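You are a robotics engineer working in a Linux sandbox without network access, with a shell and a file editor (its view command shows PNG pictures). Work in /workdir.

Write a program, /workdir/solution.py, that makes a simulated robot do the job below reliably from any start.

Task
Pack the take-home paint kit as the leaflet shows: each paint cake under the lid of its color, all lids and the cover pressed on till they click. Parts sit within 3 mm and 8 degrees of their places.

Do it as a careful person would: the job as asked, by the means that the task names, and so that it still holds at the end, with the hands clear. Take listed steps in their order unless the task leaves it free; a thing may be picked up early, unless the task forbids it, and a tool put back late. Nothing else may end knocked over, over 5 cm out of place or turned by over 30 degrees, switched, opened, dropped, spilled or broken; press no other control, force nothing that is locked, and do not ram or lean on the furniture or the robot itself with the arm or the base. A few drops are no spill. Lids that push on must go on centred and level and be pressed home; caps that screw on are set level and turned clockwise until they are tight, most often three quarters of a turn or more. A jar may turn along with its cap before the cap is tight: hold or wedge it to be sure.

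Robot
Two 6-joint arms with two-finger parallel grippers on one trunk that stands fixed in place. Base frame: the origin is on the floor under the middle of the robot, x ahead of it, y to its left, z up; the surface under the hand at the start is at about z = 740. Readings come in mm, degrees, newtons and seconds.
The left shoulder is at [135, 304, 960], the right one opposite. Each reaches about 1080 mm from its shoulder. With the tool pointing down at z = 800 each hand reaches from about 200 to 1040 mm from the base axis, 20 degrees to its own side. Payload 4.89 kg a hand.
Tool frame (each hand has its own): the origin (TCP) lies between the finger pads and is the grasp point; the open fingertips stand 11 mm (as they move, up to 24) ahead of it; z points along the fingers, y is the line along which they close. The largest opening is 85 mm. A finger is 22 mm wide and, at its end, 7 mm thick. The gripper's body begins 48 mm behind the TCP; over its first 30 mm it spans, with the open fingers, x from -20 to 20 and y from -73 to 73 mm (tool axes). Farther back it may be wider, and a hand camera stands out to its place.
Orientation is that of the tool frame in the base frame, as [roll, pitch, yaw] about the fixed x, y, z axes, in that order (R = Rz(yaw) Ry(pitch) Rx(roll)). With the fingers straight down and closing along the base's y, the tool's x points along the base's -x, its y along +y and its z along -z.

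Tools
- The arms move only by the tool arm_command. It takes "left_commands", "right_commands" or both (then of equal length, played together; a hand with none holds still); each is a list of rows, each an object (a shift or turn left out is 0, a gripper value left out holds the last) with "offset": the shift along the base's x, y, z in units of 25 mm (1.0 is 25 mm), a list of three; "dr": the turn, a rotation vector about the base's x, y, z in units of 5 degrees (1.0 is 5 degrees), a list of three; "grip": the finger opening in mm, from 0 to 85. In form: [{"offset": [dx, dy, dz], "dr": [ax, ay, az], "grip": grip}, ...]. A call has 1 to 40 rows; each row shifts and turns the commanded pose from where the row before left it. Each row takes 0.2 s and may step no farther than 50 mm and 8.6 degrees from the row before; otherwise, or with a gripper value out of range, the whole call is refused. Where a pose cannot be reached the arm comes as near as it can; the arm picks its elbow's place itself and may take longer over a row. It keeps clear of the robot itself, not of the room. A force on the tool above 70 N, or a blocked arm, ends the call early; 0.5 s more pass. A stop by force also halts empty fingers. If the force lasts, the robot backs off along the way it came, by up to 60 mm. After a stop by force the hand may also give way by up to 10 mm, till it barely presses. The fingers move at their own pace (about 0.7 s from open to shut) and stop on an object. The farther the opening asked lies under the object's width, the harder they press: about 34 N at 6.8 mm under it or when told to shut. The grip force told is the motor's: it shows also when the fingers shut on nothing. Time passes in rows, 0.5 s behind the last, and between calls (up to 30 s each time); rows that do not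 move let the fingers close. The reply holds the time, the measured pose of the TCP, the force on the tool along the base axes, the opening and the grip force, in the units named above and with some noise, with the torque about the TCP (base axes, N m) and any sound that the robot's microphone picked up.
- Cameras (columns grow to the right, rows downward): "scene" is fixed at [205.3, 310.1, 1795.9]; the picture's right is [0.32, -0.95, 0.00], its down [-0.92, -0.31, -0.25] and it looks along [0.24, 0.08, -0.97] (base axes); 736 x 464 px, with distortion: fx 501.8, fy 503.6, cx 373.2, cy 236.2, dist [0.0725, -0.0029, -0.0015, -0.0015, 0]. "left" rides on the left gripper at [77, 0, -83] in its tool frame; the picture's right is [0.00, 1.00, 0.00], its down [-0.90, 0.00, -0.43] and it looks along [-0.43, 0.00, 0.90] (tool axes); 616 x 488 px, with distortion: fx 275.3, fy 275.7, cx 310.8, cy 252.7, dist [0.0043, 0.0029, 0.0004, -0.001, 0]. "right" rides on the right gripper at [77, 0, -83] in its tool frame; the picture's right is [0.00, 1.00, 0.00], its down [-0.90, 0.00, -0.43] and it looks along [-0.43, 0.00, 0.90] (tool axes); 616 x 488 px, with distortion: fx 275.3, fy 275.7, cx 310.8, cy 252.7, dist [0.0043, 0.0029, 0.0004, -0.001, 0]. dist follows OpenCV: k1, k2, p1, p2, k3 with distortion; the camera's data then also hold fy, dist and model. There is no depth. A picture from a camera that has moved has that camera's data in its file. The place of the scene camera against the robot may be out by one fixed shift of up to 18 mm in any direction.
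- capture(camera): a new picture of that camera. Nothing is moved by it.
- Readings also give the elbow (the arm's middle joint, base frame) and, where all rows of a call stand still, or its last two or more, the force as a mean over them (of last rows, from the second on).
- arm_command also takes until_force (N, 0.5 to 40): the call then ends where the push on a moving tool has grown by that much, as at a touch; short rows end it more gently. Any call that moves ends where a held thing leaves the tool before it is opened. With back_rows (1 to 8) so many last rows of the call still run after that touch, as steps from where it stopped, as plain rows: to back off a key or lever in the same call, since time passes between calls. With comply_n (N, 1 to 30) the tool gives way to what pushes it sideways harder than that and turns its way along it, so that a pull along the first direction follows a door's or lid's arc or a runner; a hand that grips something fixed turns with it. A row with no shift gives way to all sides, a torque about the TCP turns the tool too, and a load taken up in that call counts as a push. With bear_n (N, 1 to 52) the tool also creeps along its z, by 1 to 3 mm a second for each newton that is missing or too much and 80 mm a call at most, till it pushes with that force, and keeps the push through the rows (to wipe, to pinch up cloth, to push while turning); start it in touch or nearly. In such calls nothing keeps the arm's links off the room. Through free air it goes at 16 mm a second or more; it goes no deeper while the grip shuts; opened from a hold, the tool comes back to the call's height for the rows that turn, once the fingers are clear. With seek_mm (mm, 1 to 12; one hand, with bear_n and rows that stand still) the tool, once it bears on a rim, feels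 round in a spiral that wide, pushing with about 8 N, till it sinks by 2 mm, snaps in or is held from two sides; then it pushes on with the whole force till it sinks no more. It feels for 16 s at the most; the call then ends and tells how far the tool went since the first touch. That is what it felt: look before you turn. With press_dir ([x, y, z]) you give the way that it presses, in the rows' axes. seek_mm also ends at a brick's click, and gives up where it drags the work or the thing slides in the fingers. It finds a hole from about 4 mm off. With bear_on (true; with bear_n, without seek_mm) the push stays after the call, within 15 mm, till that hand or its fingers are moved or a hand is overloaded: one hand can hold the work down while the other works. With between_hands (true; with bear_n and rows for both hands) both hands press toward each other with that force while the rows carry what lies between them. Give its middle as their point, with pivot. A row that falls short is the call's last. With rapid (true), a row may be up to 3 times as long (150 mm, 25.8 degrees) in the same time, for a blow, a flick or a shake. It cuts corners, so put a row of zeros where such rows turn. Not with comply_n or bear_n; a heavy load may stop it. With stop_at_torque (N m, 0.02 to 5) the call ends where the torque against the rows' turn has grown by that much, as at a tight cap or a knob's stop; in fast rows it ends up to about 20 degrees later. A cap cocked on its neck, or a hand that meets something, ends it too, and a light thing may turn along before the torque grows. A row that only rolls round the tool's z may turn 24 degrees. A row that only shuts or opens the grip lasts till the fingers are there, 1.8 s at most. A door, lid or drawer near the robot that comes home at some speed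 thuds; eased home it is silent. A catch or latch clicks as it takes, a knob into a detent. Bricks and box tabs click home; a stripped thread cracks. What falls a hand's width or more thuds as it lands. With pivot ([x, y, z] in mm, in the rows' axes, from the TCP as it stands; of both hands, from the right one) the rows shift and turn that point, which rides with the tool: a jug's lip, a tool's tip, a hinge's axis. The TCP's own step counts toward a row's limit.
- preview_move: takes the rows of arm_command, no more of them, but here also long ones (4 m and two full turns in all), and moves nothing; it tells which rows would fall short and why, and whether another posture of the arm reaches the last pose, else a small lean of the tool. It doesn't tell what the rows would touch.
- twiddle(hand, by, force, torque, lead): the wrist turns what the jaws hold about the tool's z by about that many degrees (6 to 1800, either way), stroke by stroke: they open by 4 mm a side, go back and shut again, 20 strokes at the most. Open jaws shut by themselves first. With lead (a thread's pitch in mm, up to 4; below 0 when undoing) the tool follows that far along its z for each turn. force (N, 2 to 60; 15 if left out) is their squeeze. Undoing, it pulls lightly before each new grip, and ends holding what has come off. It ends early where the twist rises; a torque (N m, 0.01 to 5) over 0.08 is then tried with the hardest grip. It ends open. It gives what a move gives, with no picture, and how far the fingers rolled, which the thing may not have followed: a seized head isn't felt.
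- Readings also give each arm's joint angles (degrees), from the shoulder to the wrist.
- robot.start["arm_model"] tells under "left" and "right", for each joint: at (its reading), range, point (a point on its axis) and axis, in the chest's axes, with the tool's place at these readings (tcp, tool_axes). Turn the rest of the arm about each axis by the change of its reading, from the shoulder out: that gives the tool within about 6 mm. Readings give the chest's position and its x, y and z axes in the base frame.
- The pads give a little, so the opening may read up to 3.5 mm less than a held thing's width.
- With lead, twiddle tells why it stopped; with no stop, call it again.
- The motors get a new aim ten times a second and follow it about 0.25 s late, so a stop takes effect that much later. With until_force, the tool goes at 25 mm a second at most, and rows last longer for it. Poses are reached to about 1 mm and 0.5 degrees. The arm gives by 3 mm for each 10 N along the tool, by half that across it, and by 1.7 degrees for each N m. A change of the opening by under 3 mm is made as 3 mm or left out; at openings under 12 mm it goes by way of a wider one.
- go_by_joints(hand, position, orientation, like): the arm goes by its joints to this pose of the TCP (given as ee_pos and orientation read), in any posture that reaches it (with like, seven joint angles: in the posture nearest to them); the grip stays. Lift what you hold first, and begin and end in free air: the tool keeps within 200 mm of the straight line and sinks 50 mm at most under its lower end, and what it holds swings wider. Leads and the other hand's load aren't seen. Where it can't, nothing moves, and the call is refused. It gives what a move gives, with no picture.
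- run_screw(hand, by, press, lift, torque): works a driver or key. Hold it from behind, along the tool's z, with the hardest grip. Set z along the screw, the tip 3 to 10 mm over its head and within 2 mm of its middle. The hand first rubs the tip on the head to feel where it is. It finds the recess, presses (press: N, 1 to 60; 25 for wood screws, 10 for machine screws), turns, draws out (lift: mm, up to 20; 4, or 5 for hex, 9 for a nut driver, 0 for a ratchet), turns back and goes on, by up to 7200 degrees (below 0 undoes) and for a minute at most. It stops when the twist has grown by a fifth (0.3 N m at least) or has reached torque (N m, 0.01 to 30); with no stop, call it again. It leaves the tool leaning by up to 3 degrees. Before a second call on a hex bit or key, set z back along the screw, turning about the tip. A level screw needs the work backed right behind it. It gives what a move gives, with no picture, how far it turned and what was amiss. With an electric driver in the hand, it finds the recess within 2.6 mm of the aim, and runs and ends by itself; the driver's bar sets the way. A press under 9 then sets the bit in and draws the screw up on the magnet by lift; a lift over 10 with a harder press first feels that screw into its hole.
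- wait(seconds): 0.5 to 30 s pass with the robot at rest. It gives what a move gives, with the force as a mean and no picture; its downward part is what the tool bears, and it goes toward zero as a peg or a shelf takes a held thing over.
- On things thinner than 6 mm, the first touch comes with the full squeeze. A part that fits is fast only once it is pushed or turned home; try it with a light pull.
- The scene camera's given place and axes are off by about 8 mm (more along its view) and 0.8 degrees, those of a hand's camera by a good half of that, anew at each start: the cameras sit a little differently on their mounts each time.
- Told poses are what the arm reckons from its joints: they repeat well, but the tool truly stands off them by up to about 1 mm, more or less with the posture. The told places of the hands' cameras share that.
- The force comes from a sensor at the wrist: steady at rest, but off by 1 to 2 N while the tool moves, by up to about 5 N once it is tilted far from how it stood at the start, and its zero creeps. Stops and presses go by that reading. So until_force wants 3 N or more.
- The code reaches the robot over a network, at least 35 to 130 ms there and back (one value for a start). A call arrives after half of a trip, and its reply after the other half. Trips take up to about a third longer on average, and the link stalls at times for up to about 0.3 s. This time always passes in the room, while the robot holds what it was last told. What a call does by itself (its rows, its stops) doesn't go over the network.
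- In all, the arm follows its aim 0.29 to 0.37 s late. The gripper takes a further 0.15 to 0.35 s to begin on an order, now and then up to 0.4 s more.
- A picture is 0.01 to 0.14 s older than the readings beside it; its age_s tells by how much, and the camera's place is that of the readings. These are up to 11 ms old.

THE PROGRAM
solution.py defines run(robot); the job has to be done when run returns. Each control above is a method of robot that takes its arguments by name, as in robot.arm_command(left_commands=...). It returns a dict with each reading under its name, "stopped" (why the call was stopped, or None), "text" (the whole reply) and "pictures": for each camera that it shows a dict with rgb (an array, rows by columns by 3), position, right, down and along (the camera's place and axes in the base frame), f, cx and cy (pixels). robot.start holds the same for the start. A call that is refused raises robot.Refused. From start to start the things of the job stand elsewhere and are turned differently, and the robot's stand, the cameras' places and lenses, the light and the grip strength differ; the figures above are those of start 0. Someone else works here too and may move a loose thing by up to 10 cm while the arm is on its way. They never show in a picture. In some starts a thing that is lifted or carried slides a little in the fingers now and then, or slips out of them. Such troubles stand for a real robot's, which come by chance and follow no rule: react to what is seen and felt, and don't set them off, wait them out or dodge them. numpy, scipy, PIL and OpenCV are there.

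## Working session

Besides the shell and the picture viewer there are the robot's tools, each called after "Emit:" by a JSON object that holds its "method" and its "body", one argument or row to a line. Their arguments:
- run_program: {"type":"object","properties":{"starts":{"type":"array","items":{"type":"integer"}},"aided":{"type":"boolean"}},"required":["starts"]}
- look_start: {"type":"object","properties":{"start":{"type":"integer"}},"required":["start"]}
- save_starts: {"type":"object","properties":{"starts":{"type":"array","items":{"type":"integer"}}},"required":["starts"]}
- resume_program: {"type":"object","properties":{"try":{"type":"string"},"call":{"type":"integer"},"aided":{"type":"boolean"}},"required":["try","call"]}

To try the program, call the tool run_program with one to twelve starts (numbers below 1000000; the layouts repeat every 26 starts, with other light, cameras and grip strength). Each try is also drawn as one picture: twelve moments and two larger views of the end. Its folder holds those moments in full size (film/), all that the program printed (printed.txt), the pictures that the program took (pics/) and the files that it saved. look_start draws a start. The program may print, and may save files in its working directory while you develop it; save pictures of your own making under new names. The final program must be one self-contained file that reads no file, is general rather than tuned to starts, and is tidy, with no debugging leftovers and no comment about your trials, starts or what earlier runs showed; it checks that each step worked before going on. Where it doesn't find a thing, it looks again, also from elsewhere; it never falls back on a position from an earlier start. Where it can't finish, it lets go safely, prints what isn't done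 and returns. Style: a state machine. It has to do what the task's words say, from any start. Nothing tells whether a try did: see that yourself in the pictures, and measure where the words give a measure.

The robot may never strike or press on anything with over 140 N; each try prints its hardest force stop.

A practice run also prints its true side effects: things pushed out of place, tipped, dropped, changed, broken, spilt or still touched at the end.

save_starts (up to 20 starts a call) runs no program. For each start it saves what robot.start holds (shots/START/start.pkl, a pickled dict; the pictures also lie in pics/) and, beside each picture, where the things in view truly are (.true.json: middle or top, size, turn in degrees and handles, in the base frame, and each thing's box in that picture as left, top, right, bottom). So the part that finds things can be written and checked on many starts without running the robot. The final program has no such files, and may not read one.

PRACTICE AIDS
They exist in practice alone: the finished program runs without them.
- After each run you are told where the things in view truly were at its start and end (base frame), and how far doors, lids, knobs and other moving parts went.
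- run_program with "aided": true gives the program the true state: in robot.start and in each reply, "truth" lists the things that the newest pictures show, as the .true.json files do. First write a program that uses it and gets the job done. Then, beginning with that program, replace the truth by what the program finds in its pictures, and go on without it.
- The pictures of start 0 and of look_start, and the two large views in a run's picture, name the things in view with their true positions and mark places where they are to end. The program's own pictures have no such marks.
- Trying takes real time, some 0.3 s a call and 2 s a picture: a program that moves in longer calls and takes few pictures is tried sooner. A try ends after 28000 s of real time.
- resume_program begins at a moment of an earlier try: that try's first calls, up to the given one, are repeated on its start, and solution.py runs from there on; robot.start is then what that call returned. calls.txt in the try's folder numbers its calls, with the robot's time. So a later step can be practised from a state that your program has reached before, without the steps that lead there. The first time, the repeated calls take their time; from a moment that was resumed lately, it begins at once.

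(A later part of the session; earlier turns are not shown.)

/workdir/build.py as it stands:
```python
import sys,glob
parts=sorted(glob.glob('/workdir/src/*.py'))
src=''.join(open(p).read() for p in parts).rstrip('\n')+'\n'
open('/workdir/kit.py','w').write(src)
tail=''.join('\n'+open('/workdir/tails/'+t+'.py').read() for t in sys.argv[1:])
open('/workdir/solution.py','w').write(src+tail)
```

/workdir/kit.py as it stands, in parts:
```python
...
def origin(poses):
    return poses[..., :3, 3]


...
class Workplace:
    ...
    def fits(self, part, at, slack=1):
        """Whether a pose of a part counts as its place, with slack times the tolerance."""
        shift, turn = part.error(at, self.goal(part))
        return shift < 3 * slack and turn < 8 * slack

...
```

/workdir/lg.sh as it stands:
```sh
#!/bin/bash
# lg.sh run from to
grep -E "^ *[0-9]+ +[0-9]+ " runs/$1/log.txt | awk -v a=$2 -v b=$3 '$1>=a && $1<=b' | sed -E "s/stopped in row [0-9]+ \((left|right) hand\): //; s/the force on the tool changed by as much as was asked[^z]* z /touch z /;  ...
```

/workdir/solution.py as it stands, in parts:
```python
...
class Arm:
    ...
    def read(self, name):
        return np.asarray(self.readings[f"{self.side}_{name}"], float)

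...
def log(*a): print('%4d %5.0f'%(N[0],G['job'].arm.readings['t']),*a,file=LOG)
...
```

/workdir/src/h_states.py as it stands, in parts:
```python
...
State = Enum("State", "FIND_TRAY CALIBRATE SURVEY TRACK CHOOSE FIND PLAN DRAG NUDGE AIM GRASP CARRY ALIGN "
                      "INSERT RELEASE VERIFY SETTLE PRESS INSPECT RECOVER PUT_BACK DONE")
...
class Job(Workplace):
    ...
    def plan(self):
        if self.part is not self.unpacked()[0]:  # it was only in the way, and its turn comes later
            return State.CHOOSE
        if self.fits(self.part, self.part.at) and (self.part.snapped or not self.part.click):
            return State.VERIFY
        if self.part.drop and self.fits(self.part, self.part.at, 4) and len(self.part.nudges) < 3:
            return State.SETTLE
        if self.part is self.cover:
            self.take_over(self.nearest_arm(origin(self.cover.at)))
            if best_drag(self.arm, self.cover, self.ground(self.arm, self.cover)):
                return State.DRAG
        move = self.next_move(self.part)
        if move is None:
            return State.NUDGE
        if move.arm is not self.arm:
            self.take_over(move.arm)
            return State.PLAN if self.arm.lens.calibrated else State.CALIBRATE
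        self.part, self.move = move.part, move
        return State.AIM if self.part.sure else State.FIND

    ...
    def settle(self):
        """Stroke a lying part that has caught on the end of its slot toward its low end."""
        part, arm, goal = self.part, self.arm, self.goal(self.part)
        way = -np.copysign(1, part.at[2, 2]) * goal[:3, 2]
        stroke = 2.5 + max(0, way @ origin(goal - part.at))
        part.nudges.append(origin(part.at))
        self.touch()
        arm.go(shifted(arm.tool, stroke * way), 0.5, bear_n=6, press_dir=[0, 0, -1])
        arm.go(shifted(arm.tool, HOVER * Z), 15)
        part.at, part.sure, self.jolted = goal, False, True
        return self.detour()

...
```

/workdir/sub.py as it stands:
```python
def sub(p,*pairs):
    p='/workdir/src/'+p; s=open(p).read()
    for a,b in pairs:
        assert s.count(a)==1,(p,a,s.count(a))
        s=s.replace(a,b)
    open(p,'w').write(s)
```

```bash
cd /workdir && ./lg.sh 037_start127 427 530
```

```text
 429 766 track stick -> FIND [777.4 134.7 768.9] -45.0
 435 778 locate stick 0.74 [955.3 193.8 762.3] tilt 90
 435 778 find stick -> PLAN at [955.3 193.8 762.3] tilt 90 TRUE d=[-0.7 -0.2 0.3] tilt 0
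 435 778 plan stick -> AIM l 6.9 w21 tilt 15/0 inc 14 open 17/9 el 40/87
 437 782 aim 0.83 [-0.7 -0.4 0. 0. -0. 0.1]
 437 782 aim stick -> GRASP at [954.7 193.4 762.3] tilt 90 TRUE d=[-1.3 -0.6 0.3] tilt 0
 440 787 grasp stick -> CARRY opening 20.9
 442 794 fit stick 0.74 0.80* 0.83 [-1.3 -0.1 1.1 0. -0.7 0.4]
 442 794 tray 50 [-0.3 0.1 0.6 -0. 0. 0.2]
 445 798 {uf: 3.5} touch z 801.2 F [-0.3, 0.9, -0.2] 
 445 800 CATCH stick -2.7 height 4.2
 453 811 fit stick 0.55* 0.54 0.55 [0.5 -0.5 0.2 -0.5 0.3 0.2]
 453 811 in_place stick True TRUE d=[-0.7 1. -0.6] tilt 18 truez [767.0]
 453 811 verify stick -> CHOOSE at [694.3 122. 766.4] tilt 89 TRUE d=[-0.7 1. -0.6] tilt 18
 459 822 locate brush 0.66 [622.5 205.8 758.1] tilt 90
 459 822 find brush -> PLAN at [622.5 205.8 758.1] tilt 90 TRUE d=[-0.5 -0.2 -0.9] tilt 0
 459 822 plan brush -> AIM l 8.9 w15 tilt 0/0 inc 0 open 17/4 el 106/77
 461 829 aim 0.70 [-0.3 0. -0. -0. -0. 0.]
 461 829 aim brush -> GRASP at [622.2 205.8 758.1] tilt 90 TRUE d=[-0.8 -0.2 -0.9] tilt 0
 464 834 grasp brush -> CARRY opening 14.8
 466 838 fit brush 0.48* 0.52 0.54 [-0. -0.1 0.3 -0. -0.3 -0.1]
 466 838 tray 46 [0.3 0.8 0.3 -0.3 -0. 0.2]
 469 842 {uf: 3.5} touch z 795.6 F [0.2, 0.4, -1.5] 
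 469 844 CATCH brush 3.3 height 6.7
 477 855 fit brush 0.54* 0.60 0.62 [-1.6 -1.3 4.8 -3.4 3.4 0.4]
 477 855 in_place brush False TRUE d=[-0. 0.8 -0.8] tilt 5 truez [769.0]
 477 855 !! verify brush Setback('it does not sit right')
 478 856 recover brush -> FIND 
 480 859 track brush -> FIND [777.4 134.7 768.9] -45.0
 486 871 locate brush 0.62 [770.3 198.6 769.1] tilt 85
 486 871 find brush -> PLAN at [770.3 198.6 769.1] tilt 85 TRUE d=[-0.7 0.6 0.1] tilt 5
 489 875 {uf: 4} touch z 801.7 F [-0.4, 1.8, -1.1] 
 489 877 touch brush tips 7.5
 490 877 {'bear_n': 6} None z 800.8 F [-1.6, 0.0, 5.9] 
 491 881 settle brush -> CHOOSE 
 493 884 track brush -> FIND [777.4 134.7 768.9] -45.0
 499 896 locate brush 0.58 [771.6 199.7 768.9] tilt 85
 499 896 find brush -> PLAN at [771.6 199.7 768.9] tilt 85 TRUE d=[-0.4 0.7 -0.1] tilt 5
 502 900 {uf: 4} touch z 801.3 F [0.5, 1.4, -0.4] 
 502 902 touch brush tips 7.2
 503 902 {'bear_n': 6} None z 800.8 F [-2.4, 0.3, 5.9] 
 504 906 settle brush -> CHOOSE 
 506 908 track brush -> FIND [777.4 134.7 768.9] -45.0
 512 920 locate brush 0.55 [771.3 198.7 763.1] tilt 92
 512 920 find brush -> PLAN at [772.3 200.5 764.6] tilt 90 TRUE d=[-0.7 0.5 0.6] tilt 0
 518 934 fit brush 0.54* 0.55 0.58 [-0.3 0.2 0.8 -0.1 0.1 0.1]
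 518 934 in_place brush True TRUE d=[-0.5 0.1 -0.6] tilt 0 truez [764.0]
 518 934 verify brush -> CHOOSE at [772.5 200.1 763.4] tilt 89 TRUE d=[-0.5 0.1 -0.6] tilt 0
 520 937 track cover -> FIND [777.4 134.7 768.9] -45.0
 526 947 fit purple lid 0.80* 0.86 0.86 [1.2 -0. -0.7 0.4 0.3 -0.1]
 526 947 fit blue lid 0.81* 0.86 0.87 [1.2 -0.4 -0.5 -0.4 0.1 -0.2]
 526 947 fit green lid 0.79* 0.81 0.82 [0.8 -0.6 -0.3 0. -0.1 0.1]
 526 947 fit yellow lid 0.74* 0.75 0.79 [1.1 -0.2 0. -0.4 -0.5 0.2]
 526 947 fit orange lid 0.75* 0.76 0.77 [0.6 -0.3 -0.2 -0.6 0.3 -0.1]
 526 947 fit red lid 0.73* 0.74 0.76 [0.6 -0. -0.1 -0.8 -0.1 -0.]
 526 947 fit house 0.72* 0.73 0.74 [0.6 0.6 -0.3 -0.2 0.3 -0.3]
 526 947 fit stamp 0.78* 0.78 0.81 [0.4 -0.4 -0.5 0.8 -0.7 0.4]
 526 947 fit dauber 0.64* 0.65 0.66 [0.6 0.8 -0.5 -0.9 -0.7 -0.]
 526 947 fit stick 0.50* 0.50 0.52 [1. -0. 0.4 0.9 -1. 1.1]
 526 947 in_place stick True TRUE d=[-0.7 1. -0.6] tilt 18 truez [767.0]
 526 947 fit brush 0.66* 0.68 0.69 [0. -0.1 1.1 1.3 -1.1 0.6]
 526 947 in_place brush True TRUE d=[-0.5 0.1 -0.6] tilt 0 truez [764.0]
 526 947 inspect cover -> CHOOSE 
```

```bash
cd /workdir && sed -i 's/stroke = 2.5 + max/stroke = 4 + max/' src/h_states.py && python build.py log catch
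```

```text
(no output)
```

Emit:
{"method": "run_program", "body": {
  "starts": [130,144,151,132,141],
  "aided": true
}}

```text
start 130: the program ran to its end; ended at 1096 s after 597 calls; force stops 0; side effects: pk glue on the floor; picture: runs/038_start130/film.png
truly, at the start (base frame, mm): paint cake middle [583.0, 140.0, 766.0], turned -45.0 degrees; paint cake middle [315.0, 157.0, 760.0], turned 87.0 degrees; paint cake middle [574.0, 316.0, 766.0], turned -107.0 degrees; paint cake middle [674.0, 215.0, 756.0], turned 83.0 degrees; paint cake middle [423.0, 137.0, 766.0], turned -4.0 degrees; paint cake middle [498.0, 261.0, 766.0], turned -9.0 degrees; paint dauber middle [419.0, 86.0, 771.0], turned -19.0 degrees; flower stamp middle [285.0, 240.0, 754.0], turned 161.0 degrees; wooden house middle [370.0, 675.0, 772.0], turned -90.0 degrees; kit brush middle [369.0, 322.0, 759.0], turned -14.0 degrees; paste stick middle [343.0, 799.0, 762.0], turned 89.0 degrees; paint lid middle [335.0, 78.0, 753.0], turned -114.0 degrees; paint lid middle [364.0, 375.0, 757.0], turned 1.0 degrees; paint lid middle [619.0, 435.0, 757.0], turned -86.0 degrees; paint lid middle [396.0, 255.0, 757.0], turned -5.0 degrees; paint lid middle [500.0, 108.0, 757.0], turned -145.0 degrees
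truly, at the end (base frame, mm): wooden house middle [526.0, 397.0, 777.0], turned 180.0 degrees; kit brush middle [369.0, 322.0, 759.0], turned -14.0 degrees; paste stick middle [157.0, 674.0, 11.0], turned 147.0 degrees; paint lid middle [551.0, 580.0, 783.0], turned 55.0 degrees; paint lid middle [502.0, 580.0, 783.0], turned 59.0 degrees; case cover middle [551.0, 804.0, 785.0], turned -2.0 degrees; kit case middle [504.0, 494.0, 761.0], turned -90.0 degrees; paint kit board middle [485.0, 495.0, 751.0], turned -90.0 degrees
Stopped at the stick: it is not to be seen. Not done: stick, brush, cover.
t 1096 real 1289 113 side green cake; 131 side green cake; seek purple lid; seek blue lid; seek house; 329 side stamp; 385 carry stick: SLIP; 395 find stick: it is no longer where it was; 462 survey stick: it is not to be seen; 529 survey stick: it is not to be seen; 596 survey stick: it is not to be seen

start 144: the program ran to its end; ended at 915 s after 484 calls; force stops 0; side effects: none; picture: runs/038_start144/film.png
truly, at the start (base frame, mm): paint cake middle [507.0, -78.0, 759.0], turned 152.0 degrees; paint cake middle [771.0, -243.0, 766.0], turned -130.0 degrees; paint cake middle [725.0, -49.0, 766.0], turned -64.0 degrees; paint cake middle [709.0, -218.0, 766.0], turned 35.0 degrees; paint cake middle [717.0, 105.0, 766.0], turned -151.0 degrees; paint cake middle [617.0, -94.0, 766.0], turned 136.0 degrees; paint dauber middle [731.0, -290.0, 771.0], turned -109.0 degrees; flower stamp middle [614.0, -259.0, 768.0], turned 120.0 degrees; wooden house middle [916.0, 251.0, 772.0], turned -135.0 degrees; kit brush middle [808.0, 164.0, 759.0], turned 16.0 degrees; paste stick middle [1027.0, 358.0, 762.0], turned -84.0 degrees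; paint lid middle [494.0, -186.0, 753.0], turned -3.0 degrees; paint lid middle [675.0, 12.0, 757.0], turned 61.0 degrees; paint lid middle [555.0, -38.0, 752.0], turned 19.0 degrees; paint lid middle [693.0, -344.0, 757.0], turned 104.0 degrees; paint lid middle [783.0, -123.0, 757.0], turned -49.0 degrees
truly, at the end (base frame, mm): paint cake middle [977.0, 57.0, 771.0], turned 52.0 degrees; paint cake middle [943.0, 22.0, 771.0], turned -99.0 degrees; paint cake middle [909.0, -12.0, 771.0], turned -60.0 degrees; paint cake middle [908.0, 57.0, 771.0], turned -178.0 degrees; paint cake middle [874.0, 23.0, 771.0], turned 122.0 degrees; paint dauber middle [874.0, -47.0, 776.0], turned -99.0 degrees; flower stamp middle [838.0, -11.0, 773.0], turned -135.0 degrees; wooden house middle [830.0, -56.0, 777.0], turned 135.0 degrees; kit brush middle [878.0, 94.0, 764.0], turned -135.0 degrees; paste stick middle [800.0, 16.0, 767.0], turned -135.0 degrees; paint lid middle [977.0, 57.0, 783.0], turned 132.0 degrees; paint lid middle [943.0, 22.0, 783.0], turned 80.0 degrees; paint lid middle [909.0, -12.0, 783.0], turned 164.0 degrees; paint lid middle [943.0, 92.0, 783.0], turned 142.0 degrees; paint lid middle [908.0, 57.0, 783.0], turned -18.0 degrees; paint lid middle [874.0, 22.0, 784.0], turned -100.0 degrees
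The paint kit is packed.
t 915 real 1097 69 grasp orange cake: the fingers met something; seek red lid; seek house; catch stick -2.1; 349 verify stick: it does not sit right; 409 side brush; catch brush -2.3

start 151: the program ran to its end; ended at 983 s after 521 calls; force stops 0; side effects: none; picture: runs/038_start151/film.png
truly, at the start (base frame, mm): paint cake middle [354.0, 427.0, 766.0], turned 76.0 degrees; paint cake middle [295.0, 520.0, 756.0], turned 86.0 degrees; paint cake middle [611.0, 372.0, 766.0], turned 168.0 degrees; paint cake middle [502.0, 137.0, 766.0], turned 84.0 degrees; paint cake middle [380.0, 155.0, 766.0], turned 65.0 degrees; paint cake middle [586.0, 108.0, 760.0], turned 83.0 degrees; paint dauber middle [537.0, 287.0, 771.0], turned -11.0 degrees; flower stamp middle [638.0, 274.0, 768.0], turned 102.0 degrees; wooden house middle [370.0, 725.0, 772.0], turned -90.0 degrees; kit brush middle [316.0, 614.0, 757.0], turned 179.0 degrees; paste stick middle [365.0, 658.0, 762.0], turned 179.0 degrees; paint lid middle [336.0, 275.0, 757.0], turned 49.0 degrees; paint lid middle [585.0, 226.0, 757.0], turned -169.0 degrees; paint lid middle [322.0, 190.0, 753.0], turned -130.0 degrees; paint lid middle [453.0, 300.0, 757.0], turned -76.0 degrees; paint lid middle [436.0, 359.0, 757.0], turned 169.0 degrees
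truly, at the end (base frame, mm): paint cake middle [553.0, 631.0, 771.0], turned 100.0 degrees; paint cake middle [553.0, 581.0, 771.0], turned 74.0 degrees; paint cake middle [553.0, 532.0, 771.0], turned -177.0 degrees; paint cake middle [503.0, 630.0, 771.0], turned 149.0 degrees; paint dauber middle [553.0, 483.0, 776.0], turned 34.0 degrees; flower stamp middle [503.0, 483.0, 773.0], turned 180.0 degrees; wooden house middle [527.0, 447.0, 777.0], turned -180.0 degrees; kit brush middle [456.0, 587.0, 764.0], turned -90.0 degrees; paste stick middle [456.0, 476.0, 767.0], turned -90.0 degrees; paint lid middle [553.0, 631.0, 783.0], turned 90.0 degrees; paint lid middle [553.0, 581.0, 783.0], turned -112.0 degrees; paint lid middle [553.0, 532.0, 783.0], turned -107.0 degrees; paint lid middle [503.0, 630.0, 783.0], turned -23.0 degrees; paint lid middle [504.0, 581.0, 783.0], turned -143.0 degrees; paint lid middle [503.0, 532.0, 783.0], turned 79.0 degrees; case cover middle [506.0, 544.0, 791.0], turned 90.0 degrees
The paint kit is packed.
t 983 real 1171 54 side orange cake; 72 side orange cake; seek house; 310 aim dauber: it is not where it was; seek dauber; catch stick -3.2; 363 verify stick: it does not sit right; catch brush 3.0; 453 verify brush: it does not sit right

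start 132: the program ran to its end; ended at 764 s after 434 calls; force stops 0; side effects: none; picture: runs/038_start132/film.png
truly, at the start (base frame, mm): paint cake middle [590.0, 9.0, 766.0], turned 32.0 degrees; paint cake middle [605.0, 127.0, 766.0], turned -145.0 degrees; paint cake middle [682.0, -141.0, 766.0], turned -15.0 degrees; paint cake middle [381.0, -178.0, 756.0], turned -42.0 degrees; paint cake middle [450.0, -101.0, 766.0], turned -51.0 degrees; paint cake middle [482.0, -225.0, 766.0], turned -145.0 degrees; paint dauber middle [783.0, -91.0, 771.0], turned 173.0 degrees; flower stamp middle [647.0, -255.0, 768.0], turned 159.0 degrees; wooden house middle [810.0, 286.0, 772.0], turned -135.0 degrees; kit brush middle [657.0, 88.0, 759.0], turned 40.0 degrees; paste stick middle [944.0, 131.0, 762.0], turned -64.0 degrees; paint lid middle [571.0, -201.0, 757.0], turned 71.0 degrees; paint lid middle [619.0, -122.0, 757.0], turned -135.0 degrees; paint lid middle [668.0, -45.0, 757.0], turned -20.0 degrees; paint lid middle [501.0, -51.0, 757.0], turned -39.0 degrees; paint lid middle [718.0, -101.0, 757.0], turned 43.0 degrees
truly, at the end (base frame, mm): paint cake middle [872.0, 91.0, 771.0], turned 53.0 degrees; paint cake middle [838.0, 56.0, 771.0], turned -134.0 degrees; paint cake middle [803.0, 21.0, 771.0], turned 5.0 degrees; paint cake middle [837.0, 126.0, 771.0], turned -34.0 degrees; paint cake middle [803.0, 91.0, 771.0], turned -2.0 degrees; paint cake middle [768.0, 56.0, 771.0], turned -115.0 degrees; paint dauber middle [768.0, -14.0, 776.0], turned 151.0 degrees; flower stamp middle [733.0, 21.0, 773.0], turned -135.0 degrees; wooden house middle [724.0, -22.0, 777.0], turned 135.0 degrees; kit brush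 middle [773.0, 128.0, 765.0], turned -135.0 degrees; paste stick middle [695.0, 51.0, 768.0], turned -135.0 degrees; paint lid middle [872.0, 91.0, 783.0], turned 68.0 degrees; paint lid middle [838.0, 56.0, 783.0], turned -150.0 degrees; paint lid middle [803.0, 21.0, 783.0], turned 50.0 degrees; paint lid middle [837.0, 126.0, 783.0], turned -45.0 degrees; paint lid middle [803.0, 91.0, 783.0], turned 97.0 degrees
The paint kit is packed.
t 764 real 1001 125 side green cake; seek green lid; seek dauber; catch stick 1.8; 336 verify stick: it does not sit right; 370 side brush; catch brush 2.8; seek cover

start 141: the program ran to its end; ended at 913 s after 473 calls; force stops 0; side effects: none; picture: runs/038_start141/film.png
truly, at the start (base frame, mm): paint cake middle [607.0, 197.0, 756.0], turned -133.0 degrees; paint cake middle [416.0, -124.0, 766.0], turned 113.0 degrees; paint cake middle [668.0, -233.0, 766.0], turned 70.0 degrees; paint cake middle [473.0, -248.0, 759.0], turned -124.0 degrees; paint cake middle [668.0, -73.0, 766.0], turned -135.0 degrees; paint cake middle [613.0, -5.0, 766.0], turned 42.0 degrees; paint dauber middle [597.0, -110.0, 771.0], turned -107.0 degrees; flower stamp middle [822.0, -49.0, 768.0], turned 19.0 degrees; wooden house middle [810.0, 287.0, 772.0], turned -135.0 degrees; kit brush middle [689.0, 152.0, 765.0], turned -135.0 degrees; paste stick middle [943.0, 422.0, 762.0], turned -150.0 degrees; paint lid middle [576.0, 97.0, 757.0], turned 88.0 degrees; paint lid middle [584.0, -250.0, 757.0], turned 107.0 degrees; paint lid middle [458.0, -177.0, 757.0], turned -27.0 degrees; paint lid middle [408.0, -51.0, 754.0], turned -58.0 degrees; paint lid middle [499.0, -134.0, 757.0], turned -63.0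 degrees
truly, at the end (base frame, mm): paint cake middle [873.0, 91.0, 771.0], turned 56.0 degrees; paint cake middle [838.0, 56.0, 771.0], turned 162.0 degrees; paint cake middle [803.0, 21.0, 771.0], turned 97.0 degrees; paint cake middle [838.0, 126.0, 771.0], turned 11.0 degrees; paint cake middle [803.0, 91.0, 771.0], turned -97.0 degrees; paint cake middle [768.0, 56.0, 771.0], turned 59.0 degrees; paint dauber middle [769.0, -14.0, 776.0], turned -108.0 degrees; flower stamp middle [733.0, 22.0, 773.0], turned 45.0 degrees; wooden house middle [725.0, -22.0, 777.0], turned 135.0 degrees; kit brush middle [775.0, 129.0, 765.0], turned -135.0 degrees; paste stick middle [695.0, 50.0, 768.0], turned -135.0 degrees; paint lid middle [873.0, 91.0, 783.0], turned 100.0 degrees; paint lid middle [838.0, 56.0, 783.0], turned 156.0 degrees; paint lid middle [803.0, 21.0, 784.0], turned -66.0 degrees; paint lid middle [838.0, 126.0, 783.0], turned 64.0 degrees; paint lid middle [803.0, 91.0, 783.0], turned -6.0 degrees
The paint kit is packed.
t 913 real 1059 seek purple lid; seek blue lid; seek green lid; seek house; seek stamp; seek dauber; catch stick 1.8; 341 verify stick: it does not sit right; catch brush 2.9; 406 verify brush: it does not sit right
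```

```bash
cd /workdir && ./lg.sh 038_start130 368 396; for r in 144 151 132 141; do echo == $r; grep -E "CATCH|in_place|settle|touch (stick|brush)|nudge|retrack|!!|SIDE" runs/038_start$r/log.txt | awk '$1>320' | sed -E 's/ +/ /g; s/TRUE d=.*tilt/tilt/' | cut -c1-100; done; grep -h "SLIP\|slipped" runs/*/printed.txt | grep -oE "(carry|grasp|insert) [a-z ]+: (SLIP|it slipped)" | sort | uniq -c
```

```text
 370 715 {uf: 5} touch z 800.8 F [1.2, -0.2, 1.5] 
 370 718 insert dauber -> RELEASE rest [0.4 -0.7 -0.4 -0.1 0. 0.4]
 373 721 fit dauber 0.66* 0.73 0.75 [-0.7 -1. -0.1 -0.3 -0.4 0.1]
 373 721 verify dauber -> CHOOSE at [550.7 433.1 776.] tilt 0 TRUE d=[-1.3 0.1 -0.] tilt 0
 379 732 locate stick 0.62 [342.6 797.6 761.7] tilt 90
 379 732 find stick -> PLAN at [342.6 797.6 761.7] tilt 90 TRUE d=[-0.4 -1.4 -0.3] tilt 0
 379 732 plan stick -> AIM l 6.3 w21 tilt 0/0 inc 0 open 17/9 el 125/139
 381 735 aim 0.79 [0.6 -0. 0. 0. -0. -0.]
 381 735 aim stick -> GRASP at [343.2 797.6 761.7] tilt 89 TRUE d=[0.2 -1.4 -0.3] tilt 0
 384 740 grasp stick -> CARRY opening 20.8
 385 740 {} the held thing left the tool z 829.0 F [0.8, -0.2, 0.3] 
 385 742 !! carry stick Setback('the arm was stopped: the held thing left the tool; the commanded pose is now the measured one')
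 386 742 {} None thud z 829.0 F [0.7, -0.3, 0.4] 
 387 744 recover stick -> FIND 
 389 746 track stick -> FIND [504.4 494.6 769.2] -0.0
 395 765 locate stick 0.00
 395 765 !! find stick Setback('it is no longer where it was')
 396 766 recover stick -> FIND 
== 144
 341 639 CATCH stick -2.1 height 4.9
 349 655 in_place stick False tilt 21 truez [774.0]
 349 655 !! verify stick Setback('it does not sit right')
 361 678 touch stick tips 16.4
 363 682 settle stick -> CHOOSE 
 374 704 touch stick tips 16.1
 376 708 settle stick -> CHOOSE 
 387 730 touch stick tips 16.3
 389 734 settle stick -> CHOOSE 
 403 762 in_place stick True tilt 18 truez [767.0]
 409 776 plan brush -> AIM l SIDE up [-1. -0. 0.] 16.5 w15 tilt 0/0 inc 0 open 17/9 el 70/79
 437 832 CATCH brush -2.3 height 4.7
 445 844 in_place brush True tilt 18 truez [764.0]
 453 857 in_place stick True tilt 18 truez [767.0]
 453 857 in_place brush True tilt 18 truez [764.0]
== 151
 355 657 CATCH stick -3.2 height 5.8
 363 673 in_place stick False tilt 11 truez [774.0]
 363 673 !! verify stick Setback('it does not sit right')
 375 696 touch stick tips 16.1
 377 701 settle stick -> CHOOSE 
 388 723 touch stick tips 16.1
 390 727 settle stick -> CHOOSE 
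 401 749 touch stick tips 16.0
 403 753 settle stick -> CHOOSE 
 429 800 in_place stick True tilt 0 truez [767.0]
 445 838 CATCH brush 3.0 height -0.2
 453 854 in_place brush False tilt 6 truez [769.0]
 453 854 !! verify brush Setback('it does not sit right')
 465 876 touch brush tips 7.0
 467 881 settle brush -> CHOOSE 
 478 902 touch brush tips 6.8
 480 906 settle brush -> CHOOSE 
 494 935 in_place brush True tilt 0 truez [764.0]
 502 949 in_place stick True tilt 0 truez [767.0]
 502 949 in_place brush True tilt 0 truez [764.0]
== 132
 328 572 CATCH stick 1.8 height 5.9
 336 583 in_place stick False tilt 11 truez [774.0]
 336 583 !! verify stick Setback('it does not sit right')
 348 605 touch stick tips 13.9
 350 609 settle stick -> CHOOSE 
 364 636 in_place stick True tilt 0 truez [767.0]
 370 649 plan brush -> AIM l SIDE up [-1. -0. 0.] 20.2 w15 tilt 0/0 inc 0 open 9/9 el 92/95
 398 704 CATCH brush 2.8 height 5.1
 406 716 in_place brush True tilt 0 truez [764.0]
 414 728 in_place stick True tilt 0 truez [767.0]
 414 728 in_place brush True tilt 0 truez [764.0]
== 141
 333 639 CATCH stick 1.8 height 6.1
 341 655 in_place stick False tilt 11 truez [774.0]
 341 655 !! verify stick Setback('it does not sit right')
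 353 679 touch stick tips 14.4
 355 683 settle stick -> CHOOSE 
 357 686 retrack [ 0.7 -1.5 0. -0. 0. 0.1]
 366 704 touch stick tips 14.3
 368 708 settle stick -> CHOOSE 
 382 737 in_place stick True tilt 0 truez [767.0]
 398 768 CATCH brush 2.9 height 2.4
 406 783 in_place brush False tilt 5 truez [769.0]
 406 783 !! verify brush Setback('it does not sit right')
 418 806 touch brush tips 6.9
 420 810 settle brush -> CHOOSE 
 434 839 in_place brush True tilt 0 truez [764.0]
 442 852 in_place stick True tilt 0 truez [767.0]
 442 852 in_place brush True tilt 0 truez [764.0]
      1 carry blue cake: it slipped
      2 carry blue lid: SLIP
      4 carry brush: it slipped
      1 carry cover: SLIP
      3 carry cover: it slipped
      6 carry dauber: it slipped
      3 carry green lid: it slipped
      1 carry house: SLIP
      4 carry house: it slipped
      1 carry orange lid: SLIP
      1 carry orange lid: it slipped
      1 carry purple lid: SLIP
      1 carry purple lid: it slipped
      1 carry red lid: SLIP
      1 carry red lid: it slipped
      2 carry stamp: it slipped
      1 carry stick: SLIP
      1 carry yellow cake: SLIP
      2 insert house: it slipped
```

View /workdir/runs/038_start130/film.png

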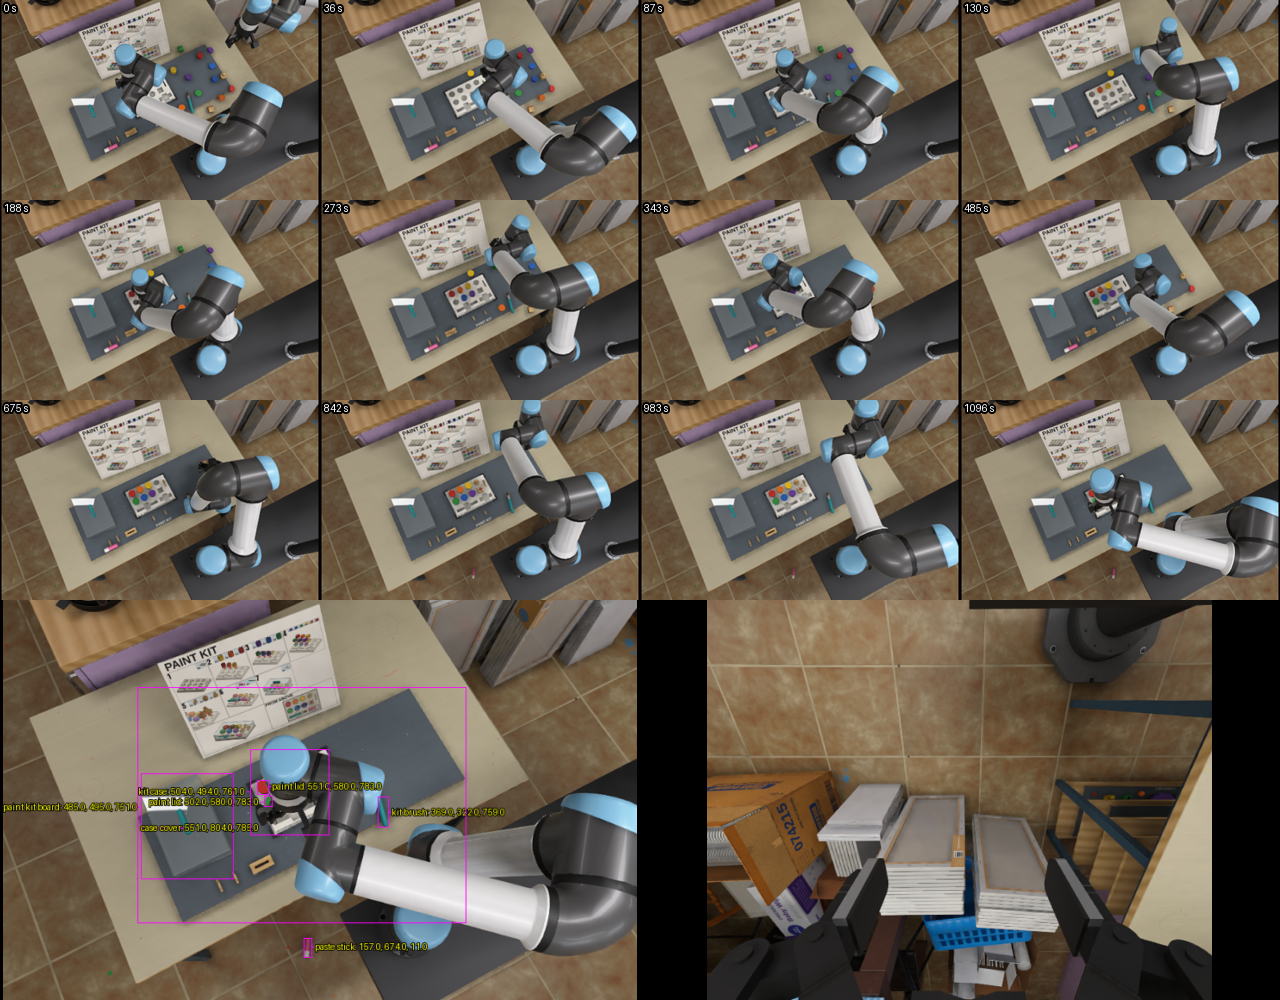

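```bash
cd /workdir && ./lg.sh 038_start151 355 430 | grep -v "locate\|track\|fit " | cut -c1-130; ./lg.sh 038_start144 349 404 | grep  "find\|bear"| cut -c1-130;  ./lg.sh 038_start151 453 494 | grep  "find\|bear"| cut -c1-130
```

```text
 355 655 {uf: 3.5} touch z 800.6 F [0.3, 0.6, 1.4] 
 355 657 CATCH stick -3.2 height 5.8
 363 673 in_place stick False TRUE d=[1. -0. -0.2] tilt 11 truez [774.0]
 363 673 !! verify stick Setback('it does not sit right')
 364 675 recover stick -> FIND 
 372 690 find stick -> PLAN at [457.2 478. 773.9] tilt 101 TRUE d=[1.2 0. -0.1] tilt 11
 375 694 {uf: 4} touch z 810.9 F [0.2, 0.7, 1.5] 
 375 696 touch stick tips 16.1
 376 696 {'bear_n': 6} None z 809.8 F [0.5, 2.3, 5.3] 
 377 701 settle stick -> CHOOSE 
 385 716 find stick -> PLAN at [456.9 477.9 773.6] tilt 101 TRUE d=[0.9 -0.1 -0.4] tilt 11
 388 720 {uf: 4} touch z 810.8 F [-0.1, 1.0, 1.6] 
 388 723 touch stick tips 16.1
 389 723 {'bear_n': 6} None z 809.9 F [1.1, 1.6, 5.1] 
 390 727 settle stick -> CHOOSE 
 398 742 find stick -> PLAN at [456.9 477.4 773.6] tilt 101 TRUE d=[0.9 0.4 -0.4] tilt 11
 401 746 {uf: 4} touch z 810.7 F [0.2, 0.0, 1.6] 
 401 749 touch stick tips 16.0
 402 749 {'bear_n': 6} None z 809.5 F [0.4, 1.9, 4.6] 
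 403 753 settle stick -> CHOOSE 
 411 768 find stick -> PLAN at [456.9 477.2 773.7] tilt 101 TRUE d=[0.9 0.2 -0.3] tilt 11
 411 768 plan stick -> AIM l 8.8 w21 tilt 11/0 inc 0 open 9/9 el 139/138
 413 771 aim 0.58 [-0.1 0.1 -0.3 0.3 -0. 0.2]
 413 771 aim stick -> GRASP at [456.8 477.4 773.4] tilt 101 TRUE d=[0.8 0.4 -0.6] tilt 11
 416 777 grasp stick -> CARRY opening 20.7
 418 778 tray 83 [0.2 -0.9 0. -0. -0. 0.1]
 421 784 insert stick -> RELEASE rest [0.1 -0. 0. -0.1 0.1 -0.]
 429 800 in_place stick True TRUE d=[0.1 0.9 -0.] tilt 0 truez [767.0]
 429 800 verify stick -> CHOOSE at [456.1 476.9 767.] tilt 89 TRUE d=[0.1 0.9 -0.] tilt 0
 358 671 find stick -> PLAN at [802.7 17.4 774.] tilt 101 TRUE d=[0.7 0.4 -0.] tilt 21
 362 678 {'bear_n': 6} None z 809.8 F [1.3, 0.8, 5.3] 
 371 697 find stick -> PLAN at [802.2 16.8 773.9] tilt 101 TRUE d=[0.2 -0.2 -0.1] tilt 21
 375 704 {'bear_n': 6} None z 810.1 F [1.0, 1.0, 5.3] 
 384 723 find stick -> PLAN at [802.1 16.4 773.8] tilt 101 TRUE d=[1.1 0.4 -0.2] tilt 21
 388 730 {'bear_n': 6} None z 802.8 F [-1.3, -0.9, 3.7] 
 397 748 find stick -> PLAN at [801. 15.9 767.3] tilt 89 TRUE d=[1. -0.1 0.3] tilt 18
 462 870 find brush -> PLAN at [456.5 584.6 770.] tilt 85 TRUE d=[0.5 0.6 1.] tilt 6
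 466 876 {'bear_n': 6} None z 800.6 F [0.4, -1.3, 5.6] 
 475 896 find brush -> PLAN at [456.5 586. 769.5] tilt 86 TRUE d=[0.5 -0. 0.5] tilt 5
 479 902 {'bear_n': 6} None z 796.4 F [0.0, 0.5, 6.4] 
 488 921 find brush -> PLAN at [456.7 587.4 764.9] tilt 91 TRUE d=[0.7 0.4 0.9] tilt 0
```

```bash
cd /workdir && cat > ed.py <<'E'
from sub import sub
sub('h_states.py',
('''        if self.part.drop and self.fits(self.part, self.part.at, 4) and len(self.part.nudges) < 3:
            return State.SETTLE
''',''),
('''        if move is None:
            return State.NUDGE
''','''        if move is None:
            caught = self.part.drop and self.fits(self.part, self.part.at, 4)
            return State.SETTLE if caught and len(self.part.nudges) < 3 else State.NUDGE
'''),
('''        stroke = 4 + max(0, way @ origin(goal - part.at))
''',''),
('''stroke * way), 0.5,''','''14 * way), 1,'''))
E
python ed.py && python build.py log catch && sed -n '/def settle/,/def press/p' src/h_states.py
```

```text
    def settle(self):
        """Stroke a lying part that has caught on the end of its slot toward its low end."""
        part, arm, goal = self.part, self.arm, self.goal(self.part)
        way = -np.copysign(1, part.at[2, 2]) * goal[:3, 2]
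        part.nudges.append(origin(part.at))
        self.touch()
        arm.go(shifted(arm.tool, 14 * way), 1, bear_n=6, press_dir=[0, 0, -1])
        arm.go(shifted(arm.tool, HOVER * Z), 15)
        part.at, part.sure, self.jolted = goal, False, True
        return self.detour()

    def press(self):
```

Emit:
{"method": "run_program", "body": {
  "starts": [155,167,177,158],
  "aided": true
}}

```text
start 155: the program ran to its end; ended at 840 s after 473 calls; force stops 0; side effects: none; picture: runs/039_start155/film.png
truly, at the start (base frame, mm): paint cake middle [604.0, -35.0, 766.0], turned -135.0 degrees; paint cake middle [626.0, 139.0, 766.0], turned -42.0 degrees; paint cake middle [673.0, -280.0, 756.0], turned -132.0 degrees; paint cake middle [427.0, -155.0, 756.0], turned -46.0 degrees; paint cake middle [725.0, -51.0, 766.0], turned 134.0 degrees; paint cake middle [516.0, -167.0, 766.0], turned 48.0 degrees; paint dauber middle [810.0, -66.0, 771.0], turned -40.0 degrees; flower stamp middle [507.0, -26.0, 768.0], turned 158.0 degrees; wooden house middle [845.0, 322.0, 772.0], turned -135.0 degrees; kit brush middle [757.0, 262.0, 759.0], turned -122.0 degrees; paste stick middle [959.0, 405.0, 762.0], turned -48.0 degrees; paint lid middle [404.0, -55.0, 755.0], turned -10.0 degrees; paint lid middle [535.0, 31.0, 757.0], turned 177.0 degrees; paint lid middle [661.0, -12.0, 757.0], turned 85.0 degrees; paint lid middle [584.0, 93.0, 757.0], turned 135.0 degrees; paint lid middle [596.0, -234.0, 757.0], turned 46.0 degrees
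truly, at the end (base frame, mm): paint cake middle [907.0, 126.0, 771.0], turned -124.0 degrees; paint cake middle [873.0, 92.0, 771.0], turned -54.0 degrees; paint cake middle [838.0, 57.0, 771.0], turned -139.0 degrees; paint cake middle [872.0, 163.0, 771.0], turned -19.0 degrees; paint cake middle [837.0, 127.0, 771.0], turned 114.0 degrees; paint cake middle [802.0, 93.0, 771.0], turned 30.0 degrees; paint dauber middle [803.0, 23.0, 776.0], turned -65.0 degrees; flower stamp middle [767.0, 58.0, 773.0], turned -135.0 degrees; wooden house middle [759.0, 15.0, 777.0], turned 135.0 degrees; kit brush middle [808.0, 166.0, 764.0], turned -135.0 degrees; paste stick middle [728.0, 87.0, 768.0], turned -135.0 degrees; paint lid middle [907.0, 126.0, 783.0], turned 32.0 degrees; paint lid middle [873.0, 92.0, 783.0], turned -158.0 degrees; paint lid middle [838.0, 57.0, 783.0], turned 24.0 degrees; paint lid middle [872.0, 163.0, 783.0], turned 174.0 degrees; paint lid middle [837.0, 127.0, 783.0], turned 101.0 degrees
The paint kit is packed.
t 840 real 1317 131 side green cake; seek red lid; seek stamp; catch stick 2.4; 355 verify stick: it does not sit right; catch brush 3.5; 406 verify brush: it does not sit right

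start 167: the program ran to its end; ended at 779 s after 428 calls; force stops 0; side effects: none; picture: runs/039_start167/film.png
truly, at the start (base frame, mm): paint cake middle [607.0, 197.0, 756.0], turned -133.0 degrees; paint cake middle [416.0, -124.0, 766.0], turned 113.0 degrees; paint cake middle [668.0, -233.0, 766.0], turned 70.0 degrees; paint cake middle [473.0, -248.0, 759.0], turned -124.0 degrees; paint cake middle [668.0, -74.0, 766.0], turned -135.0 degrees; paint cake middle [613.0, -5.0, 766.0], turned 42.0 degrees; paint dauber middle [597.0, -110.0, 771.0], turned -107.0 degrees; flower stamp middle [822.0, -49.0, 768.0], turned 19.0 degrees; wooden house middle [810.0, 286.0, 772.0], turned -135.0 degrees; kit brush middle [689.0, 152.0, 765.0], turned -135.0 degrees; paste stick middle [943.0, 421.0, 762.0], turned -150.0 degrees; paint lid middle [576.0, 97.0, 757.0], turned 88.0 degrees; paint lid middle [584.0, -250.0, 757.0], turned 107.0 degrees; paint lid middle [458.0, -177.0, 757.0], turned -27.0 degrees; paint lid middle [408.0, -51.0, 754.0], turned -58.0 degrees; paint lid middle [499.0, -134.0, 757.0], turned -63.0 degrees
truly, at the end (base frame, mm): paint cake middle [873.0, 90.0, 771.0], turned 56.0 degrees; paint cake middle [837.0, 56.0, 771.0], turned 162.0 degrees; paint cake middle [803.0, 21.0, 771.0], turned 89.0 degrees; paint cake middle [837.0, 127.0, 771.0], turned 18.0 degrees; paint cake middle [803.0, 91.0, 771.0], turned -100.0 degrees; paint cake middle [768.0, 57.0, 771.0], turned 46.0 degrees; paint dauber middle [768.0, -12.0, 776.0], turned -74.0 degrees; flower stamp middle [733.0, 23.0, 773.0], turned 45.0 degrees; wooden house middle [724.0, -21.0, 777.0], turned 134.0 degrees; kit brush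 middle [773.0, 129.0, 765.0], turned -135.0 degrees; paste stick middle [695.0, 51.0, 768.0], turned -135.0 degrees; paint lid middle [873.0, 90.0, 784.0], turned 100.0 degrees; paint lid middle [837.0, 56.0, 784.0], turned 145.0 degrees; paint lid middle [803.0, 21.0, 783.0], turned -69.0 degrees; paint lid middle [837.0, 127.0, 783.0], turned 4.0 degrees; paint lid middle [803.0, 91.0, 783.0], turned 31.0 degrees
The paint kit is packed.
t 779 real 1247 seek green lid; seek house; seek stamp; catch stick -2.0; catch brush 2.4; 347 verify brush: it does not sit right; seek cover

start 177: the program ran to its end; ended at 836 s after 446 calls; force stops 0; side effects: none; picture: runs/039_start177/film.png
truly, at the start (base frame, mm): paint cake middle [354.0, 427.0, 766.0], turned 76.0 degrees; paint cake middle [295.0, 520.0, 756.0], turned 86.0 degrees; paint cake middle [611.0, 372.0, 766.0], turned 168.0 degrees; paint cake middle [502.0, 137.0, 766.0], turned 84.0 degrees; paint cake middle [380.0, 155.0, 766.0], turned 65.0 degrees; paint cake middle [586.0, 108.0, 760.0], turned 83.0 degrees; paint dauber middle [537.0, 287.0, 771.0], turned -11.0 degrees; flower stamp middle [638.0, 274.0, 768.0], turned 102.0 degrees; wooden house middle [370.0, 725.0, 772.0], turned -90.0 degrees; kit brush middle [316.0, 614.0, 757.0], turned 179.0 degrees; paste stick middle [365.0, 658.0, 762.0], turned 179.0 degrees; paint lid middle [336.0, 275.0, 757.0], turned 49.0 degrees; paint lid middle [585.0, 226.0, 757.0], turned -169.0 degrees; paint lid middle [322.0, 190.0, 753.0], turned -130.0 degrees; paint lid middle [453.0, 300.0, 757.0], turned -76.0 degrees; paint lid middle [436.0, 359.0, 757.0], turned 169.0 degrees
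truly, at the end (base frame, mm): paint cake middle [553.0, 582.0, 771.0], turned 86.0 degrees; paint cake middle [553.0, 533.0, 771.0], turned -177.0 degrees; paint cake middle [503.0, 631.0, 771.0], turned 148.0 degrees; paint dauber middle [553.0, 484.0, 776.0], turned 29.0 degrees; flower stamp middle [503.0, 484.0, 773.0], turned 180.0 degrees; wooden house middle [528.0, 447.0, 777.0], turned -179.0 degrees; kit brush middle [456.0, 587.0, 764.0], turned -90.0 degrees; paste stick middle [456.0, 476.0, 767.0], turned -90.0 degrees; paint lid middle [553.0, 630.0, 783.0], turned 97.0 degrees; paint lid middle [553.0, 582.0, 783.0], turned -112.0 degrees; paint lid middle [553.0, 533.0, 783.0], turned 1.0 degrees; paint lid middle [503.0, 631.0, 783.0], turned -21.0 degrees; paint lid middle [503.0, 582.0, 783.0], turned -147.0 degrees; paint lid middle [503.0, 533.0, 783.0], turned 80.0 degrees; case cover middle [506.0, 544.0, 791.0], turned 90.0 degrees; kit case middle [506.0, 544.0, 761.0], turned -90.0 degrees
The paint kit is packed.
t 836 real 1254 54 side orange cake; 72 side orange cake; seek house; 316 aim dauber: it is not where it was; catch stick 2.5; 368 verify stick: it does not sit right; catch brush -2.5

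start 158: the program ran to its end; ended at 839 s after 461 calls; force stops 0; side effects: none; picture: runs/039_start158/film.png
truly, at the start (base frame, mm): paint cake middle [590.0, 9.0, 766.0], turned 32.0 degrees; paint cake middle [605.0, 127.0, 766.0], turned -145.0 degrees; paint cake middle [682.0, -141.0, 766.0], turned -15.0 degrees; paint cake middle [381.0, -178.0, 756.0], turned -42.0 degrees; paint cake middle [450.0, -101.0, 766.0], turned -51.0 degrees; paint cake middle [482.0, -225.0, 766.0], turned -145.0 degrees; paint dauber middle [783.0, -90.0, 771.0], turned 173.0 degrees; flower stamp middle [647.0, -255.0, 768.0], turned 159.0 degrees; wooden house middle [810.0, 287.0, 772.0], turned -135.0 degrees; kit brush middle [657.0, 89.0, 759.0], turned 40.0 degrees; paste stick middle [944.0, 131.0, 762.0], turned -64.0 degrees; paint lid middle [571.0, -201.0, 757.0], turned 71.0 degrees; paint lid middle [619.0, -122.0, 757.0], turned -135.0 degrees; paint lid middle [668.0, -44.0, 757.0], turned -20.0 degrees; paint lid middle [501.0, -51.0, 757.0], turned -39.0 degrees; paint lid middle [718.0, -101.0, 757.0], turned 43.0 degrees
truly, at the end (base frame, mm): paint cake middle [872.0, 91.0, 771.0], turned 60.0 degrees; paint cake middle [838.0, 56.0, 771.0], turned -133.0 degrees; paint cake middle [803.0, 21.0, 771.0], turned 4.0 degrees; paint cake middle [836.0, 125.0, 771.0], turned -53.0 degrees; paint cake middle [802.0, 91.0, 771.0], turned -12.0 degrees; paint cake middle [768.0, 57.0, 771.0], turned -107.0 degrees; paint dauber middle [768.0, -14.0, 776.0], turned -150.0 degrees; flower stamp middle [733.0, 21.0, 773.0], turned -135.0 degrees; wooden house middle [724.0, -22.0, 777.0], turned 136.0 degrees; kit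 brush middle [773.0, 128.0, 765.0], turned -135.0 degrees; paste stick middle [695.0, 50.0, 767.0], turned -135.0 degrees; paint lid middle [872.0, 91.0, 783.0], turned 57.0 degrees; paint lid middle [838.0, 56.0, 783.0], turned -153.0 degrees; paint lid middle [803.0, 21.0, 783.0], turned 49.0 degrees; paint lid middle [836.0, 125.0, 783.0], turned -44.0 degrees; paint lid middle [802.0, 91.0, 783.0], turned 40.0 degrees
The paint kit is packed.
t 839 real 1341 125 side green cake; seek green lid; seek dauber; catch stick -2.7; 337 verify stick: it does not sit right; 374 side brush; 398 carry brush: SLIP; catch brush -1.9; seek cover
```

```bash
cd /workdir && for r in 155 167 177 158; do echo == $r; grep -E "CATCH|in_place|settle|nudge|retrack|!!|plan (stick|brush)" runs/039_start$r/log.txt | awk '$1>300' | sed -E 's/ +/ /g; s/TRUE d=.*tilt/tilt/' | cut -c1-70; done
```

```text
== 155
 337 591 plan stick -> AIM l 8.3 w21 tilt 0/0 inc 0 open 17/9 el 21/77
 347 612 CATCH stick 2.4 height 5.4
 355 624 in_place stick False tilt 11 truez [774.0]
 355 624 !! verify stick Setback('it does not sit right')
 364 640 plan stick -> AIM l 6.2 w21 tilt 11/0 inc 0 open 17/9 el 74/7
 382 670 in_place stick True tilt 0 truez [767.0]
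 388 683 plan brush -> AIM l 8.5 w15 tilt 0/0 inc 0 open 17/4 el 84/66
 398 699 CATCH brush 3.5 height 4.7
 406 714 in_place brush False tilt 5 truez [770.0]
 406 714 !! verify brush Setback('it does not sit right')
 420 741 settle brush -> CHOOSE 
 434 769 in_place brush True tilt 0 truez [764.0]
 442 782 in_place stick True tilt 0 truez [767.0]
 442 782 in_place brush True tilt 0 truez [764.0]
== 167
 305 550 plan stick -> AIM l 6.0 w21 tilt 7/7 inc 0 open 17/9 el 47/81
 315 567 CATCH stick -2.0 height 5.1
 323 582 in_place stick True tilt 0 truez [767.0]
 329 595 plan brush -> AIM l 8.5 w15 tilt 0/0 inc 0 open 17/4 el 90/71
 339 611 CATCH brush 2.4 height 4.2
 347 626 in_place brush False tilt 5 truez [769.0]
 347 626 !! verify brush Setback('it does not sit right')
 361 653 settle brush -> CHOOSE 
 374 678 settle brush -> CHOOSE 
 388 706 in_place brush True tilt 0 truez [764.0]
 396 719 in_place stick True tilt 0 truez [768.0]
 396 719 in_place brush True tilt 0 truez [764.0]
== 177
 316 583 !! aim dauber Setback('it is not where it was')
 350 647 plan stick -> AIM l 6.0 w21 tilt 0/0 inc 0 open 17/9 el 141/1
 360 670 CATCH stick 2.5 height 5.6
 368 685 in_place stick False tilt 11 truez [774.0]
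 368 685 !! verify stick Setback('it does not sit right')
 377 702 plan stick -> AIM l 7.0 w21 tilt 11/0 inc 0 open 17/9 el 137/
 395 733 in_place stick True tilt 0 truez [767.0]
 401 747 plan brush -> AIM l 8.7 w15 tilt 4/7 inc 0 open 17/4 el 154/1
 411 770 CATCH brush -2.5 height 4.0
 419 786 in_place brush True tilt 0 truez [764.0]
 427 799 in_place stick True tilt 0 truez [767.0]
 427 799 in_place brush True tilt 0 truez [764.0]
== 158
 319 575 plan stick -> AIM l 7.7 w21 tilt 7/7 inc 0 open 17/9 el 25/77
 329 596 CATCH stick -2.7 height 5.2
 337 608 in_place stick False tilt 11 truez [774.0]
 337 608 !! verify stick Setback('it does not sit right')
 346 624 plan stick -> AIM l 8.3 w21 tilt 3/7 inc 0 open 9/9 el 80/77
 368 659 in_place stick True tilt 12 truez [767.0]
 374 672 plan brush -> AIM l SIDE up [-1. -0. 0.] 20.6 w15 tilt 0/0 in
 392 709 plan brush -> AIM l 8.8 w15 tilt 0/0 inc 0 open 17/4 el 80/71
 398 718 !! carry brush Setback('the arm was stopped: stopped in row 6
 414 750 plan brush -> AIM r 8.9 w15 tilt 7/7 inc 0 open 17/4 el 119/4
 424 770 CATCH brush -1.9 height 1.6
 432 784 in_place brush True tilt 18 truez [764.0]
 441 803 in_place stick True tilt 12 truez [767.0]
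 441 803 in_place brush True tilt 18 truez [764.0]
```

```bash
cd /workdir && python build.py && cp solution.py solution_plain_040.py && cp -r src src_bak6 && md5sum solution.py && awk 'length>120' solution.py | wc -l && grep -c "log(\|truth\|practice" solution.py; python - <<'E'
import ast
t=ast.parse(open('/workdir/solution.py').read())
src=open('/workdir/solution.py').read()
import re
names=[n.name for n in ast.walk(t) if isinstance(n,(ast.FunctionDef,ast.ClassDef))]+[x.id for n in t.body if isinstance(n,ast.Assign) for x in ast.walk(n.targets[0]) if isinstance(x,ast.Name)]
print([n for n in names if len(re.findall(r'\b%s\b'%n,src,re.I))<2])
E
```

```text
749c1e9d9bef3649318ef9f461ca3a33  solution.py
0
2
[]
```

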